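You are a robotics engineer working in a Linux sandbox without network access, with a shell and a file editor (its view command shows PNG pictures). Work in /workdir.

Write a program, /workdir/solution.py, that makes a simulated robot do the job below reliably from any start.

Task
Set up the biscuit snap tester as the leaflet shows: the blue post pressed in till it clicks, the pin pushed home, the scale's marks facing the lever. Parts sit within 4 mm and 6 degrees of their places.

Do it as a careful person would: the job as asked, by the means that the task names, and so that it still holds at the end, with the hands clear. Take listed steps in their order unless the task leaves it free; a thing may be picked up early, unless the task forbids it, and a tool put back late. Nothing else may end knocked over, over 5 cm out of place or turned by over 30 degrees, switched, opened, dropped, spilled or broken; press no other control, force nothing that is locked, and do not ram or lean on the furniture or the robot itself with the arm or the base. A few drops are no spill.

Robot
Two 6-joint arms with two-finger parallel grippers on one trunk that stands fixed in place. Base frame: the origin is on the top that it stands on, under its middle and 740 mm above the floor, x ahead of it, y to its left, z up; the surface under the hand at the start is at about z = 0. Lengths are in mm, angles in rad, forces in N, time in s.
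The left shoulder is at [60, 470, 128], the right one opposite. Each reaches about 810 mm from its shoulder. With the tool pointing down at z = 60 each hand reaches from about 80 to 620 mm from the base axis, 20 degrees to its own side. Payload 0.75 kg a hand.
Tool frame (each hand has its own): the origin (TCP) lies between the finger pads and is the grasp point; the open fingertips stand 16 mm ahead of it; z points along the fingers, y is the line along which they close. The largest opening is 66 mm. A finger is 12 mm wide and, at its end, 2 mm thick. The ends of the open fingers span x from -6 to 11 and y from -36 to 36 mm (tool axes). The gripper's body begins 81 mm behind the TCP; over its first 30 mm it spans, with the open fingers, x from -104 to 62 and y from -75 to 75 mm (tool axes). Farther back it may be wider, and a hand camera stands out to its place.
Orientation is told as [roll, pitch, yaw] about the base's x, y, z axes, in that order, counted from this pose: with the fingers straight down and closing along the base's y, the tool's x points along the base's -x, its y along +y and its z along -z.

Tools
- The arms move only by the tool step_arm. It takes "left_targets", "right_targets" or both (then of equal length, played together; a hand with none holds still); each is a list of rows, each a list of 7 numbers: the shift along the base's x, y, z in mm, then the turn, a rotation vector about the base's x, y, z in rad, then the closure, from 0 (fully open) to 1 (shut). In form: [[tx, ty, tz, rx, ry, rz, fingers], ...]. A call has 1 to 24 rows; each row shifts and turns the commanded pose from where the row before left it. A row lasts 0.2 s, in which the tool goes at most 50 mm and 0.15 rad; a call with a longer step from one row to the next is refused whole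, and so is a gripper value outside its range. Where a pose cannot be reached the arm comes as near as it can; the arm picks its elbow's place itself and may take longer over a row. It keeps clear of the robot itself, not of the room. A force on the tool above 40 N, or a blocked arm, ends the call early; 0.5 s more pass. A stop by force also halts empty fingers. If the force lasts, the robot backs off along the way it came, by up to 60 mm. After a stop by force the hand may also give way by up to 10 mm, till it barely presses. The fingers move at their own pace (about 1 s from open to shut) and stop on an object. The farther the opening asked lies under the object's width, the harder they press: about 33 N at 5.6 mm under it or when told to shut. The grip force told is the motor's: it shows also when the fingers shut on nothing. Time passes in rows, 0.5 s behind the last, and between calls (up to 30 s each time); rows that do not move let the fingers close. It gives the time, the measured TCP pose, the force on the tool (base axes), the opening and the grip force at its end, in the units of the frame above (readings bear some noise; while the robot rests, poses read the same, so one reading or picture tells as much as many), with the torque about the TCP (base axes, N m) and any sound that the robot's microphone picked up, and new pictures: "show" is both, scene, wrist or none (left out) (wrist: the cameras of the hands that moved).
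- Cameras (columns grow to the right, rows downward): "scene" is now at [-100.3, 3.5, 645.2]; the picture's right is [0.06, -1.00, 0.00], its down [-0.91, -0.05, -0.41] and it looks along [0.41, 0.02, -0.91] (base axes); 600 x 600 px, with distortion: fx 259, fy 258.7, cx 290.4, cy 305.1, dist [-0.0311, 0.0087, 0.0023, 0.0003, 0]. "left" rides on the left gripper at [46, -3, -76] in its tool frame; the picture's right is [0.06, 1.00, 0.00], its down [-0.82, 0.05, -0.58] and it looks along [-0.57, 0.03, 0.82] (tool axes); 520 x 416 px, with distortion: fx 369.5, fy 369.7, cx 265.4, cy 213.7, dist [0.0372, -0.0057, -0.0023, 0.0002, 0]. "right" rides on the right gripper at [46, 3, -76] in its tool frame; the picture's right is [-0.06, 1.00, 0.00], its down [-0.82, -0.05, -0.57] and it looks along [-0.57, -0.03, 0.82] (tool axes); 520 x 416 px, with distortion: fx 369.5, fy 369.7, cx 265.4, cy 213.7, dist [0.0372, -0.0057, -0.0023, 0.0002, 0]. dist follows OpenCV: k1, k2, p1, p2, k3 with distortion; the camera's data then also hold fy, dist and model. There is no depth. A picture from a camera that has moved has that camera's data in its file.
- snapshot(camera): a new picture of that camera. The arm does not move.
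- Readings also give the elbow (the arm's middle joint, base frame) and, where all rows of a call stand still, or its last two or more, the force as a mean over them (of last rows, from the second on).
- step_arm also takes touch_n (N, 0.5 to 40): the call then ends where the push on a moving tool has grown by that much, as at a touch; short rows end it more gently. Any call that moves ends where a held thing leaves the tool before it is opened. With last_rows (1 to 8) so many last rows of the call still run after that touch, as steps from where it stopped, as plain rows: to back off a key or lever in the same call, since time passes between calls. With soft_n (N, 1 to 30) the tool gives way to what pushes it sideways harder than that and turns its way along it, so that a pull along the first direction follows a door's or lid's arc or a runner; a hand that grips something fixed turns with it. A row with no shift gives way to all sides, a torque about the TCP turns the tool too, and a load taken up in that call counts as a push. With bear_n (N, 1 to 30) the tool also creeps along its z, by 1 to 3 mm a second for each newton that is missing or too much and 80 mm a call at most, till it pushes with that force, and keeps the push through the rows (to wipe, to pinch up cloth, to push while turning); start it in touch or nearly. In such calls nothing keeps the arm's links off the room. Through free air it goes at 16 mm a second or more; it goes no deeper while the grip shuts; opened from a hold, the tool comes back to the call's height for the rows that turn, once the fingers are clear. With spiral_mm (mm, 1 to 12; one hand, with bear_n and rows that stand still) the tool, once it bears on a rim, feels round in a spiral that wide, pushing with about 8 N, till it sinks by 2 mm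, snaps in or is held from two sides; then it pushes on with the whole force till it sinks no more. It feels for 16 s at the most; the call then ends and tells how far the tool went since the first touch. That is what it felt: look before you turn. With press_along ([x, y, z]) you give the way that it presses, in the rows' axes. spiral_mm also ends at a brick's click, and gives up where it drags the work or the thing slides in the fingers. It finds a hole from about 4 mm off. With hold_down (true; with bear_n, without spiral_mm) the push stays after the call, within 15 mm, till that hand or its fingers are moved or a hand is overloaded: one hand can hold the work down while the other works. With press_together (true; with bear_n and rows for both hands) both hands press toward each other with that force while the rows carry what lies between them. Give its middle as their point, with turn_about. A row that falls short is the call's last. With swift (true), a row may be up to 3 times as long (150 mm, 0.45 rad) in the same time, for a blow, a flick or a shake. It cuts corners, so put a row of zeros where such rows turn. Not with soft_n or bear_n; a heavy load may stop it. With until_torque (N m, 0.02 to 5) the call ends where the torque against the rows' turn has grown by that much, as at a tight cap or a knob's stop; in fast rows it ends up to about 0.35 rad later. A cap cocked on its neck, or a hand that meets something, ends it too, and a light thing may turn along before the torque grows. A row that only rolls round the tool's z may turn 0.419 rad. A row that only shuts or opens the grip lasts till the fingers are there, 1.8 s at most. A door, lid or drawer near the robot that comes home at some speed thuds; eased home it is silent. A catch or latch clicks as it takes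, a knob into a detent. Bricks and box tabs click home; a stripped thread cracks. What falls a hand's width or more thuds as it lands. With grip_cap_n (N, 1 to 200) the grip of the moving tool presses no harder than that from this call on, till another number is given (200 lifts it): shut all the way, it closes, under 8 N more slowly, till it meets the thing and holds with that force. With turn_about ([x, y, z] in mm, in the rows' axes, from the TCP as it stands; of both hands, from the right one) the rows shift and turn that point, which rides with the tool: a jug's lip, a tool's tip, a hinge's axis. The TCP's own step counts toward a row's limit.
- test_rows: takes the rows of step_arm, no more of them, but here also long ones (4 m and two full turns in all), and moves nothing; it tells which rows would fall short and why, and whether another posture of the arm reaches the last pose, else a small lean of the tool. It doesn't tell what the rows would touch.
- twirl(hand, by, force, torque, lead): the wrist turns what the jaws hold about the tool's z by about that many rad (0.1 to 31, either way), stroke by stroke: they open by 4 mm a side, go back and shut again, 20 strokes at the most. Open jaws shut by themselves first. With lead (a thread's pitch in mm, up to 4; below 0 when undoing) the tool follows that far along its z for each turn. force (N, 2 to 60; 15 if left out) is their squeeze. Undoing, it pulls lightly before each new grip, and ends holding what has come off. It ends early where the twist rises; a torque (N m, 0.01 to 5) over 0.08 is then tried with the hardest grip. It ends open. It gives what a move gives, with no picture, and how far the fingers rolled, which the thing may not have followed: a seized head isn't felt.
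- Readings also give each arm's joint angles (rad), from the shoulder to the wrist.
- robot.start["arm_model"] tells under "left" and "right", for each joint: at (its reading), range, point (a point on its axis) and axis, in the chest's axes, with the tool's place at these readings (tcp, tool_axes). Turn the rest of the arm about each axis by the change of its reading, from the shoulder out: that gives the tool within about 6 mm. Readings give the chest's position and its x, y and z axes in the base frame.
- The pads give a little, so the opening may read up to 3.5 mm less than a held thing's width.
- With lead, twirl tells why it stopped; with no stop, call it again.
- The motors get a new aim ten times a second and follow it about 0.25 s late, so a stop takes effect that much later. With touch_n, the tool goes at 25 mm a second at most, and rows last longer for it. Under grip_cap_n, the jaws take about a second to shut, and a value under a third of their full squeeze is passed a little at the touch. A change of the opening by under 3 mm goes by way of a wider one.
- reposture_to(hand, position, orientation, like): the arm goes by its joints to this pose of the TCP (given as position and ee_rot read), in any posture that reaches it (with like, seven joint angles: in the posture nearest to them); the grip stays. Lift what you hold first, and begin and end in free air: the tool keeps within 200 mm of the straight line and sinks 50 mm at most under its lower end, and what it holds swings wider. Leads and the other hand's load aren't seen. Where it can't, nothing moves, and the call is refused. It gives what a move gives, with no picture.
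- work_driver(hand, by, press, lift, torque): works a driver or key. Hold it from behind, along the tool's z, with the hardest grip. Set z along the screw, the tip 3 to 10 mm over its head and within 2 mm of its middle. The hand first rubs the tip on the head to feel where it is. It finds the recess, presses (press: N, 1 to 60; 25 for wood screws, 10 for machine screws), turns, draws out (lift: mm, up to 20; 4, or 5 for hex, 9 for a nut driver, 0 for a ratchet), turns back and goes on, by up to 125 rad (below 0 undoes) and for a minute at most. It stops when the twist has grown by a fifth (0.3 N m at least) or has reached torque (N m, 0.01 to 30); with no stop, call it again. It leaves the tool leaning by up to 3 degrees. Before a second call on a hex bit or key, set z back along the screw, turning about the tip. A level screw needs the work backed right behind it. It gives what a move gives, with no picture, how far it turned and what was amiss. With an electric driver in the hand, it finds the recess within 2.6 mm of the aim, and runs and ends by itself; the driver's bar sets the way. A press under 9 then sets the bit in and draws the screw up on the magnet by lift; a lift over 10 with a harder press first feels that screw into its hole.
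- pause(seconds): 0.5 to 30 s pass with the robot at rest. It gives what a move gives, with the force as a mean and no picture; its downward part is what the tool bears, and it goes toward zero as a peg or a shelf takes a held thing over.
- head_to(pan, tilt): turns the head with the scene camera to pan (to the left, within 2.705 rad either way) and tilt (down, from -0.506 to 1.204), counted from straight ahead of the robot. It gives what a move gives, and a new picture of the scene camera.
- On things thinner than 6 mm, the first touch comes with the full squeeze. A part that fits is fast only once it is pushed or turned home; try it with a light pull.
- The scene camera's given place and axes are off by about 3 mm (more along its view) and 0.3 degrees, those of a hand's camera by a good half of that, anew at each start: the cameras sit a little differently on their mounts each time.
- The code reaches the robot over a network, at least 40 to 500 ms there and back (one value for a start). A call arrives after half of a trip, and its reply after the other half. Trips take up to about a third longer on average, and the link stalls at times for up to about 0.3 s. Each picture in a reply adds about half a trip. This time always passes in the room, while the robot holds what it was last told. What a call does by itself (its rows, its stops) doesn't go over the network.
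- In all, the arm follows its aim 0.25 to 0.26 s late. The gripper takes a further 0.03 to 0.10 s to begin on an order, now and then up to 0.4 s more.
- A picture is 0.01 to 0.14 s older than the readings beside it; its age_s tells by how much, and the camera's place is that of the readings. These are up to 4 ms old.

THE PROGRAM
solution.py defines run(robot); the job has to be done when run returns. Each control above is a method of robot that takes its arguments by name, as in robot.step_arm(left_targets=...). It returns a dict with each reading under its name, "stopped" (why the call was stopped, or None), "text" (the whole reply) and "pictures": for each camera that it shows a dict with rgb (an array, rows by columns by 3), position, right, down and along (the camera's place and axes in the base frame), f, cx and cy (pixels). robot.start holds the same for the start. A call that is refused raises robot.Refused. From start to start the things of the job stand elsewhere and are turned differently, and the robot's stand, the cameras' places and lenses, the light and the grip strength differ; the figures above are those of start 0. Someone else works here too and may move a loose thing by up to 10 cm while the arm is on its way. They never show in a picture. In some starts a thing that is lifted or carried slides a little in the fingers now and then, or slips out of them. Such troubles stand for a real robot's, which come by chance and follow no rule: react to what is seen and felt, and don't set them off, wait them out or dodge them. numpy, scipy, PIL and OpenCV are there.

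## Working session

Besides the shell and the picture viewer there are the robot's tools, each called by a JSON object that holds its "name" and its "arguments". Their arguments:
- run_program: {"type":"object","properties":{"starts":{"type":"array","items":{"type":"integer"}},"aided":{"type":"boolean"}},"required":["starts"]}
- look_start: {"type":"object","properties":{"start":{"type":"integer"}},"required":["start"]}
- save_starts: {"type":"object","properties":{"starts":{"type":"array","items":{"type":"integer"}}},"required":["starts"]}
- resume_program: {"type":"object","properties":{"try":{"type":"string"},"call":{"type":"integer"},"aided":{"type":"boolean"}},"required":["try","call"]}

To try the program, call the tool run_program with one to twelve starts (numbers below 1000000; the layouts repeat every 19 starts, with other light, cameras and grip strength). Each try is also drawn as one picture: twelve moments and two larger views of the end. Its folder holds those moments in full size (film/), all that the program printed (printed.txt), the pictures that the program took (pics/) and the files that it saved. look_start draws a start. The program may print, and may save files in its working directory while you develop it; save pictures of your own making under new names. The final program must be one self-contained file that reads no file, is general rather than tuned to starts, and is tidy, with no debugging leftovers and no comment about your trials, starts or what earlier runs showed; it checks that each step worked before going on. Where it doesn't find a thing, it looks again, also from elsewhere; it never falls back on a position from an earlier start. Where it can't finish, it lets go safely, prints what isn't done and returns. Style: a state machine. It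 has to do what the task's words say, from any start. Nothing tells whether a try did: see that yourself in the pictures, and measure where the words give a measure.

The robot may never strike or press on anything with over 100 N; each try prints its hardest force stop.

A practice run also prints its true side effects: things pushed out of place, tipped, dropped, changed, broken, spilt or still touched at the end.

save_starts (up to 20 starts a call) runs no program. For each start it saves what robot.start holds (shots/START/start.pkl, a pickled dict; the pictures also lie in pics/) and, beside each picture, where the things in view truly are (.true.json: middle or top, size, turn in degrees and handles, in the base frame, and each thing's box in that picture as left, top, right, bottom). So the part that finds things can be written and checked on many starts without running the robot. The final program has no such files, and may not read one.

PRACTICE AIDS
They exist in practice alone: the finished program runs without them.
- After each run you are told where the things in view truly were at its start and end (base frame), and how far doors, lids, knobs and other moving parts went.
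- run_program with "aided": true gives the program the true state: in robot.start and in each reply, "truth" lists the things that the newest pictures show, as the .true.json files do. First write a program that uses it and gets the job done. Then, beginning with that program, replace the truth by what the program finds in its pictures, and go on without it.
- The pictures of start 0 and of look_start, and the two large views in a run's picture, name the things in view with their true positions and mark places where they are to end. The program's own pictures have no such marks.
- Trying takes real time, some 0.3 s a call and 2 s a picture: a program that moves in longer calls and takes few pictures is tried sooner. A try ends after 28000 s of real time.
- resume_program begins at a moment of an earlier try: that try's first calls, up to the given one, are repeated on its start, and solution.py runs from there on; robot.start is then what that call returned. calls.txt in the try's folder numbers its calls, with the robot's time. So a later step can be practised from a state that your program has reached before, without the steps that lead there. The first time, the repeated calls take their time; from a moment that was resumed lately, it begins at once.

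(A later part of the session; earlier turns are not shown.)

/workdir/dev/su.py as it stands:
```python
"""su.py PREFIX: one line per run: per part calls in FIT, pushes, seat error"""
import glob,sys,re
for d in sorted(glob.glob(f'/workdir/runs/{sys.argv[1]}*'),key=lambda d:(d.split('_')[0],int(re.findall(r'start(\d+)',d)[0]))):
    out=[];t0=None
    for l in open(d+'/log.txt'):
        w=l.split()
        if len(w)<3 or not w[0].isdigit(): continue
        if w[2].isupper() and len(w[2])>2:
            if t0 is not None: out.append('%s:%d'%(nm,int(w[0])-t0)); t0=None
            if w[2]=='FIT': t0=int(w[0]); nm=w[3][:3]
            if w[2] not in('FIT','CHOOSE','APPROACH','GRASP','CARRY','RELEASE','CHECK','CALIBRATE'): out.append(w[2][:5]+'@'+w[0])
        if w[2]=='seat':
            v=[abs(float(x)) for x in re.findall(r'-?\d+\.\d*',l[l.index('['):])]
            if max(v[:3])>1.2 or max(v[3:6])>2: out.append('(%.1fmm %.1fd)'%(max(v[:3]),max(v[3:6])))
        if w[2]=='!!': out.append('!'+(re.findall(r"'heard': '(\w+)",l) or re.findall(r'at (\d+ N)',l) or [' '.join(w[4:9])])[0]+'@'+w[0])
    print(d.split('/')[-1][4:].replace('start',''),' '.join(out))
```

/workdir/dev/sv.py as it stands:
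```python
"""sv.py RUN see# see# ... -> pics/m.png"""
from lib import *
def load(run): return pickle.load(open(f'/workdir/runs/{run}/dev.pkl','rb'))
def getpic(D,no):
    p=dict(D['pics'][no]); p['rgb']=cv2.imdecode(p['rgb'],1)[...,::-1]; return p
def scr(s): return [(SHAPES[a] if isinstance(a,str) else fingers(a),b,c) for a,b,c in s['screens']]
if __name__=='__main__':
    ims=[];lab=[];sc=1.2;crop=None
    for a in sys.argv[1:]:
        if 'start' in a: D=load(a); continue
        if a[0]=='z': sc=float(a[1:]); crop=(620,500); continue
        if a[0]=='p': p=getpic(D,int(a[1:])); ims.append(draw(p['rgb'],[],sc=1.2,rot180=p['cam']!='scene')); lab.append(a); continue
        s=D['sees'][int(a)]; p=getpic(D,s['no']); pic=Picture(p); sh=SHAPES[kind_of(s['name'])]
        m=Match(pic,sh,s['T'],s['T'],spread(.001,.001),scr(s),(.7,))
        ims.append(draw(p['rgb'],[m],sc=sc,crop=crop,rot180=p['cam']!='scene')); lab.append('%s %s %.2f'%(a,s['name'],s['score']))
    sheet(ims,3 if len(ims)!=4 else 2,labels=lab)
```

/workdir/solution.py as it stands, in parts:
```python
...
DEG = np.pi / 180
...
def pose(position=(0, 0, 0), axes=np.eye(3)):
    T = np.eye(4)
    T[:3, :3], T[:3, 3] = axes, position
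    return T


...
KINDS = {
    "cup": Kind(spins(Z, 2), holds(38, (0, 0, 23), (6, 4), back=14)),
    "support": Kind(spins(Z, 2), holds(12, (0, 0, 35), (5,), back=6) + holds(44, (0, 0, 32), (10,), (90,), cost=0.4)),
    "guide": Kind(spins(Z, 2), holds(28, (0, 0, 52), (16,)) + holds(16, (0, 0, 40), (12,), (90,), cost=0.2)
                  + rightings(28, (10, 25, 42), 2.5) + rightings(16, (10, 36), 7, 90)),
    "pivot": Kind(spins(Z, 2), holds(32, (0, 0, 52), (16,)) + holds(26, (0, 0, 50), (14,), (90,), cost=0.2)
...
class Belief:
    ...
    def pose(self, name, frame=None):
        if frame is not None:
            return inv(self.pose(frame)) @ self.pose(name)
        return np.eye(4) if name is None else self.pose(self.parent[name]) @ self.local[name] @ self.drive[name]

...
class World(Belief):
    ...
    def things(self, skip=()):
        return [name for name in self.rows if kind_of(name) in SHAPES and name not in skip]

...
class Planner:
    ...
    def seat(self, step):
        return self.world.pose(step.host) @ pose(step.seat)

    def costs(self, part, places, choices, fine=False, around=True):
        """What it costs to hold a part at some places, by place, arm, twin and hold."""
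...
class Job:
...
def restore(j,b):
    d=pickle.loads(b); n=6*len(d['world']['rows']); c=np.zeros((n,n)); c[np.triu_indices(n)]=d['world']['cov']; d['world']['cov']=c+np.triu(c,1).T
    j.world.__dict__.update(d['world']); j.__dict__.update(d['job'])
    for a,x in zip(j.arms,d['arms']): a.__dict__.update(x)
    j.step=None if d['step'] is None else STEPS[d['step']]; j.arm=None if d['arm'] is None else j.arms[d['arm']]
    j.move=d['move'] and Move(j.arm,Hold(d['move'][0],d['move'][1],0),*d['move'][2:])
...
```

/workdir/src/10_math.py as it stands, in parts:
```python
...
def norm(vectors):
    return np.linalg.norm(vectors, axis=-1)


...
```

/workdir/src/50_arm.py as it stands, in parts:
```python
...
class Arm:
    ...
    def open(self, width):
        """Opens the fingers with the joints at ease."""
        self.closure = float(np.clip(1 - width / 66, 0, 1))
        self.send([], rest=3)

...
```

```bash
cd /workdir && cat > dev/mv.py <<'E'
"""mv.py PREFIX: things whose true place jumped between pictures while not being the step's part in hand"""
import glob,sys,pickle,numpy as np,re
for d in sorted(glob.glob(f'/workdir/runs/{sys.argv[1]}*')):
    try: P=pickle.load(open(d+'/dev.pkl','rb'))['pics']
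    except Exception: continue
    st=[(int(w[0]),w[2],' '.join(w[3:-1])) for w in map(str.split,open(d+'/log.txt')) if len(w)>2 and w[0].isdigit() and w[2].isupper() and len(w[2])>2]
    last={};out=[]
    for p in P:
        for t in p['truth'] or []:
            k=t.get('id',t['name']); c=np.array(t['centre'])
            if t['name']=='biscuit support': continue
            s=[x for x in st if x[0]<p['call']][-1:] or [(0,'','')]
            if k in last and np.linalg.norm(c-last[k][0])>8 and abs(c[2]-last[k][0][2])<3 and s[0][1] not in('FIT',): out.append('%s %.0fmm %d-%d %s %s'%(t['name'],np.linalg.norm(c-last[k][0]),last[k][1],p['call'],*s[0][1:]))
            last[k]=c,p['call']
    print(d.split('/')[-1],out)
E
python3 dev/mv.py 00[89]; grep -h -B3 -A1 "heard" runs/009_start[0134]/log.txt | grep -v see# | cut -c1-220 | head -30; cat dev/fake.py | head -50
```

```text
008_start11 []
008_start12 []
008_start2 []
009_start0 []
009_start1 []
009_start10 []
009_start13 []
009_start14 []
009_start2 []
009_start3 []
009_start4 ['crumb cup 71mm 7-9 APPROACH cup']
009_start5 []
009_start6 []
009_start8 []
009_start9 []
 148   361   push [-12.3  18.8  14.1 -11.2  12.1   1.8] miss [ 11.6 -18.8 -12.7  10.9 -13.8  -2. ] F [10.14, -2.38, 7.41] at [ 1.7 -0.9 11.1  3.1  3.   0. ]
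 149   365   push [  1.5  43.3 -19.9 -39.7  51.9  32. ] miss [ 10.3 -20.5  -7.7  13.9 -23.8  -4.3] F [4.95, 0.88, 5.02] at [ 1.7 -0.6  8.3  1.8  1.6 -0.1]
 150   368   push [  7.9  48.2 -27.1 -35.4  50.6  31.2] miss [  4.2 -14.   -7.9  11.5 -13.7  -7.4] F [0.82, 2.9, 1.88] at [ 1.4 -1.   2.7 -0.2  0.2  0.1]
 151   370   !! step_arm None {'heard': 'snap'} []
 151   370   push [ 2.4 22.1 10.3 -5.4 -8.2  6.2] miss [  3.9 -17.7  -7.7  -2.6  -3.4   2.9] F [2.49, -1.25, 12.46] at [ 0.3  0.   0.1  0.1 -0.2  0.1]
"""smoke test with a kinematic fake robot (match returns its prior)"""
import json,os,sys,pickle
src=open('/workdir/solution.py').read(); os.makedirs('/tmp/fk',exist_ok=True); os.chdir('/tmp/fk'); exec(compile(src,'/workdir/solution.py','exec'))
S=int(sys.argv[1])
class Fake:
    class Refused(Exception): pass
    def __init__(s):
        s.start=pickle.load(open(f'/workdir/shots/{S}/start.pkl','rb')); s.r=dict(s.start); s.r['text']='clock: 0'; s.t=0
        s.truth=json.load(open(f'/workdir/shots/{S}/pics/000_scene.true.json'))['things']
        s.ch={h:Chain((60,y,128)) for h,y in(('left',470),('right',-470))}
        s.cmd={h:pose(s.start[h+'_position'],Rotation.from_euler('xyz',s.start[h+'_ee_rot']).as_matrix()@DOWN) for h in s.ch}; s.q={h:s.ch[h].joints(s.cmd[h]) for h in s.ch}
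    def head_to(s,**k): return dict(s.r,pictures={'scene':dict(s.start['pictures']['scene'])},truth=s.truth)
    def step_arm(s,show=None,**k):
        s.r=dict(s.r,pictures={})
        for h in s.ch:
            for row in k.get(h+'_targets',[]):
                assert norm(row[:3])<=50 and norm(row[3:6])<=.15 and 0<=row[6]<=1,row
                json.dumps(row); s.cmd[h]=nudge(s.cmd[h],np.array(row[:6])); q=s.ch[h].joints(s.cmd[h]); s.q[h]=np.clip(s.q[h],q-Arm.PLAY,q+Arm.PLAY); s.r['clock']+=.2
                T=s.ch[h].tool(s.q[h]); s.r[h+'_position']=T[:3,3].round(1).tolist(); s.r[h+'_ee_rot']=Rotation.from_matrix(T[:3,:3]@DOWN).as_euler('xyz').round(3).tolist()
                s.r[h+'_joint angles']=np.insert(s.q[h]*np.where([1,0,0,1,0,1],-1 if h=='left' else 1,1),2,0).round(3).tolist(); s.r[h+'_width']=66*(1-row[6]) if row[6]<1 else DEV.job.move.hold.width-1
                if show: s.r['pictures']={h:dict(s.start['pictures'][h])}
        s.r['clock']+=.7; return s.r
class M:
    def __init__(s,picture,shape,prior,cov,screens=(),**k):
        s.T=prior; s.outline=Outline(picture,shape,prior,screens); s.length=s.outline.length; s.share=s.outline.share; s.score=s.merit=.95; s.surprise=0; s.information=np.linalg.inv(spread(.2,.2)); s.pull=np.zeros(6)
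match=M
run(Fake())
```

```bash
cd /workdir && python3 dev/su.py 00[89]; grep -h -A12 "FIT pivot" runs/008_start12/log.txt | grep -v see# | cut -c1-200 | head; grep -h "heard" -B2 -A1 runs/008_start*/log.txt | cut -c1-200; cat dev/se.py
```

```text
2 SURVE@0 cup:103 FINIS@125
11 SURVE@0 cup:90 (2.2mm 0.1d) sup:46 (1.5mm 0.8d) sup:30 gui:17 !snap@340 piv:61 (1.6mm 0.3d) bis:13 lev:11 !None {'right hand out of@441 !47 N@443
12 SURVE@0 cup:42 (3.4mm 0.2d) sup:21 (1.3mm 0.7d) sup:19 FINIS@154
0 SURVE@0 cup:12 sup:9 sup:9 FINIS@102
1 SURVE@0 cup:11 sup:12 sup:8 gui:10 !snap@151 !40 N@156
2 SURVE@0 cup:16 (7.2mm 10.2d) sup:13 sup:13 gui:16 FINIS@162
3 SURVE@0 cup:14 sup:9 sup:11 FINIS@117
4 SURVE@0 SURVE@9 cup:16 sup:11 sup:12 FINIS@121
5 SURVE@0 cup:14 sup:13 FINIS@74
6 SURVE@0 cup:13 sup:13 sup:8 gui:12 FINIS@152
8 SURVE@0 cup:11 sup:12 sup:12 FINIS@114
9 SURVE@0 cup:16 sup:12 sup:24 FINIS@132
10 SURVE@0 cup:11 sup:20 sup:10 FINIS@125
13 SURVE@0 cup:34 sup:11 sup:15 FINIS@136
14 SURVE@0 cup:12 sup:11 sup:14 FINIS@113
 338   567   push [ 0.  14.3  0.   0.   0.   0. ] miss [ 0.2 -3.7 -0.1  1.5 -1.  -0.4] F [-0.19, 0.37, 2.0] at [-0.  -0.4 12.2  0.9  0.9  0.2]
 339   569   push [  1.1  36.5 -18.   -3.5   4.7   4.5] miss [ 0.2 -9.8 -5.6  1.7  8.9 -0.9] F [-10.91, 14.85, 1.92] at [-0.7  0.4  4.2  0.3  0.3 -0.1]
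 340   571   !! step_arm None {'heard': 'snap'} []
 340   571   push [-0.2  9.8  5.6 -1.6 -8.9  0.9] miss [ 1.1 -9.6 -1.3 -2.7  3.2  1.7] F [6.42, -5.85, 15.47] at [-0.5  0.7  3.   0.5  0.2 -0. ]
"""se.py RUNGLOB: scene search on survey pictures vs truth"""
from sv import *
import json
from multiprocessing import Pool
ORDER=['base','leaflet','holder','rest','cup','scale','pivot','guide','support 1','support 2','large','medium','small','carrier']
def truth(S):
    th={}
    for f in glob.glob(f'/workdir/shots/{S%19}/pics/*.true.json'):
        for t in json.load(open(f))['things']:
            if t['name'] in TN: th[tuple(t['centre'])]=t
    return th
def one(run):
    D=load(run); no=[k for k,p in enumerate(D['pics']) if p['cam']=='scene'][1]; p=getpic(D,no); S=int(run.split('start')[1])
    th=truth(S); th.update({tuple(t['centre']):t for t in p['truth'] or [] if t['name'] in TN})
    w=World()
    for s in(1,-1): w.put('stand %d'%s,None,pose((60,470*s,0)),spread(0,0))
    w.put('scene',None,camera_pose(p),spread(3,.3)); si=Sight(w,'scene',p); t0=time.process_time(); out=[]; ms=[]
    se=Search(si)
    for n in ORDER:
        t=time.process_time(); ok=se.find(n,laden(n) if n in CRADLES else None)
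        if not ok: out.append(n+' NONE%d'%(se.merit*100)); continue
        for part,pl in CRADLES.get(n,{}).items(): w.put(part,n,pose(pl),spread(1,1))
        T=w.pose(n); c=[(norm((tpose(t)[1][:2,3] if t['tilt']==0 else np.array(t['centre'][:2]))-(T[:2,3] if t['tilt']==0 else carry(T,SHAPES[kind_of(n)].middle)[:2])),k,t) for k,t in enumerate(th.values()) if TN[t['name']]==kind_of(n)]
        s=n[:3]+'%d'%(se.merit*100)
        if c:
            d,_,t=min(c); per=360 if n in('base','holder','leaflet') else 180
            dy=(np.arctan2(T[1,0],T[0,0])/DEG-t['yaw']+per/2)%per-per/2 if n not in('large','medium','small','carrier') else 0; dt=np.arccos(T[2,2].clip(-1,1))/DEG-t['tilt']
            if d>15 or abs(dy)>6 or abs(dt)>6: s+='(%.0fmm %.0f %.0f)'%(d,dy,dt)
        out.append(s); ms.append(Outline(si.picture,SHAPES[kind_of(n)],w.pose(n,'scene')))
    draw(p['rgb'],ms,sc=2,rot180=False).crop((0,240,1200,1000)).save(f'/tmp/se{S}.png')
    return '%d %.0fs '%(S,time.process_time()-t0)+' '.join(out)
if __name__=='__main__':
    cv2.setNumThreads(1)
    for l in Pool(2).imap(one,[os.path.basename(d) for a in sys.argv[1:] for d in sorted(glob.glob(f'/workdir/runs/{a}'))]): print(l,flush=True)
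```

```bash
cd /workdir && cat dev/lib.py | head -30; cat dev/sv.py; cat > /tmp/p5.py <<'E'
import sys; sys.path.insert(0,'/workdir/dev')
import pickle
src=open('/workdir/runs/009_start5/solution.py').read(); exec(src)
class R: start=pickle.load(open('/workdir/shots/5/start.pkl','rb')); Refused=Exception
j=Job(R); restore(j,pickle.load(open('/workdir/runs/009_start5/states.pkl','rb'))[-1][2])
w=j.world
for n in w.things(): T=w.pose(n); print(n,T[:3,3],round(np.arctan2(T[1,0],T[0,0])/DEG))
k=KINDS['support']
for ar in(False,True):
    c=j.planner.costs('support 2',[w.pose('support 2')],k.holds,around=ar)[0]; print(c.min(1))
print(j.planner.costs('support 2',[j.planner.seat(j.step)],k.holds,fine=True)[0].min(1))
E
python3 /tmp/p5.py
```

```text
import glob,os,pickle,sys,time
import numpy as np
from PIL import Image, ImageDraw
for _f in sorted(glob.glob('/workdir/src/*.py')): exec(compile(open(_f).read(),_f,'exec'))
np.set_printoptions(precision=2,suppress=True,linewidth=200)
TN={'tester base':'base','guide post':'guide','biscuit support':'support','crumb cup':'cup','scale plate':'scale','finger biscuit':'biscuit','lever arm':'lever','pivot pin':'pin','weight carrier':'carrier','large weight':'large','medium weight':'medium','small weight':'small','pivot post':'pivot','leaflet':'leaflet','lever holder':'holder','biscuit rest':'rest'}
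def tpose(t):
    n=TN[t['name']]; R=rot(Z*t['yaw']*DEG)
    off={'lever':[0,0,-6],'pin':[0,11,0]}.get(n,[0,0,t['size'][2]/2])
    p=np.array(t['centre'])-R@off
    if n not in('lever','pin') and t['tilt']==0: p[2]=t['foot_top_z'][0]
    return n,pose(p,R)
def campose(p):
    R=np.array([p['right'],p['down'],p['along']]).T; u,_,v=np.linalg.svd(R)
    return pose(p['position'],u@v)
def draw(rgb,ms,sc=3,crop=None,rot180=True,gamma=.7):
    a=(255*(np.clip(rgb,0,255)/255.)**gamma).astype(np.uint8)
    im=Image.fromarray(a).resize((int(a.shape[1]*sc),int(a.shape[0]*sc)),Image.BICUBIC); d=ImageDraw.Draw(im); P=[]
    for m in ms:
        o=getattr(m,'outline',m)
        if not hasattr(o,'local'): continue
        px=o.picture.project(carry(m.T,o.local)); P.append(px)
        for k,(u,v) in enumerate((px+.5)*sc-.5):
            ok=m.hits[k]>.4 if hasattr(m,'hits') else True
            d.rectangle([u-.5,v-.5,u+.5,v+.5],fill=(0,255,255) if ok else (255,0,255))
    if crop and P:
        P=np.concatenate(P); c=(P.min(0)+P.max(0))/2*sc; im=im.crop((int(c[0]-crop[0]/2),int(c[1]-crop[1]/2),int(c[0]-crop[0]/2)+crop[0],int(c[1]-crop[1]/2)+crop[1]))
    return im.rotate(180) if rot180 else im
def sheet(ims,cols,out='/workdir/pics/m.png',labels=None):
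    w=max(i.width for i in ims);h=max(i.height for i in ims)
"""sv.py RUN see# see# ... -> pics/m.png"""
from lib import *
def load(run): return pickle.load(open(f'/workdir/runs/{run}/dev.pkl','rb'))
def getpic(D,no):
    p=dict(D['pics'][no]); p['rgb']=cv2.imdecode(p['rgb'],1)[...,::-1]; return p
def scr(s): return [(SHAPES[a] if isinstance(a,str) else fingers(a),b,c) for a,b,c in s['screens']]
if __name__=='__main__':
    ims=[];lab=[];sc=1.2;crop=None
    for a in sys.argv[1:]:
        if 'start' in a: D=load(a); continue
        if a[0]=='z': sc=float(a[1:]); crop=(620,500); continue
        if a[0]=='p': p=getpic(D,int(a[1:])); ims.append(draw(p['rgb'],[],sc=1.2,rot180=p['cam']!='scene')); lab.append(a); continue
        s=D['sees'][int(a)]; p=getpic(D,s['no']); pic=Picture(p); sh=SHAPES[kind_of(s['name'])]
        m=Match(pic,sh,s['T'],s['T'],spread(.001,.001),scr(s),(.7,))
        ims.append(draw(p['rgb'],[m],sc=sc,crop=crop,rot180=p['cam']!='scene')); lab.append('%s %s %.2f'%(a,s['name'],s['score']))
    sheet(ims,3 if len(ims)!=4 else 2,labels=lab)
mast [0. 0. 0.] 0
stand left [ 60. 470.   0.] 0
stand right [  60. -470.    0.] 0
base [257.9 -78.1   0. ] 86
guide [281.  290.5   0. ] -74
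support 1 [226.8 -75.9   8.3] 86
support 2 [561.9 202.6   0. ] 14
cup [257.5 -77.6   8.4] 86
scale [590.2 263.4   0. ] 22
biscuit [303.3 392.   13. ] -90
lever [ 346.1 -453.2   43. ] -94
pin [ 275.4 -376.    34. ] -92
carrier [ 231.6 -556.6   -2. ] -139
large [ 371.7 -182.9    0. ] -91
medium [ 195.4 -462.7    0. ] 173
small [406.2 -15.4   0. ] 118
pivot [235.3 205.6   0. ] 17
holder [ 313.7 -447.3    0. ] -95
rest [307.8 389.4   0. ] -100
leaflet [587.  90.   0.] -98
[[1.  0.6 0.3 0.2 0.9 0.7 0.2 0.2 0.3 0.5 0.8 1.  1.  0.6 0.3 0.2 0.7 0.9 0.3 0.2 0.3 0.5 0.8 1. ]
 [inf inf inf inf inf inf inf inf inf inf inf inf inf inf inf inf inf inf inf inf inf inf inf inf]]
[[inf inf inf inf inf inf inf inf inf inf inf inf inf inf inf inf inf inf inf inf inf inf inf inf]
 [inf inf inf inf inf inf inf inf inf inf inf inf inf inf inf inf inf inf inf inf inf inf inf inf]]
[[10.5  7.5  5.1  3.6  inf  inf  2.3  1.8  2.2  2.8  3.6  4.4 10.4  7.4  5.1  3.7  inf  inf  inf  2.4  2.6  3.1  3.9  4.8]
 [10.5  7.5  5.1  3.1  1.6  1.3  1.5  1.7  2.2  2.9  3.6  4.5 10.3  7.1  4.3  2.1  0.8  0.5  0.6  0.9  1.6  2.6  3.6  4.6]]
```

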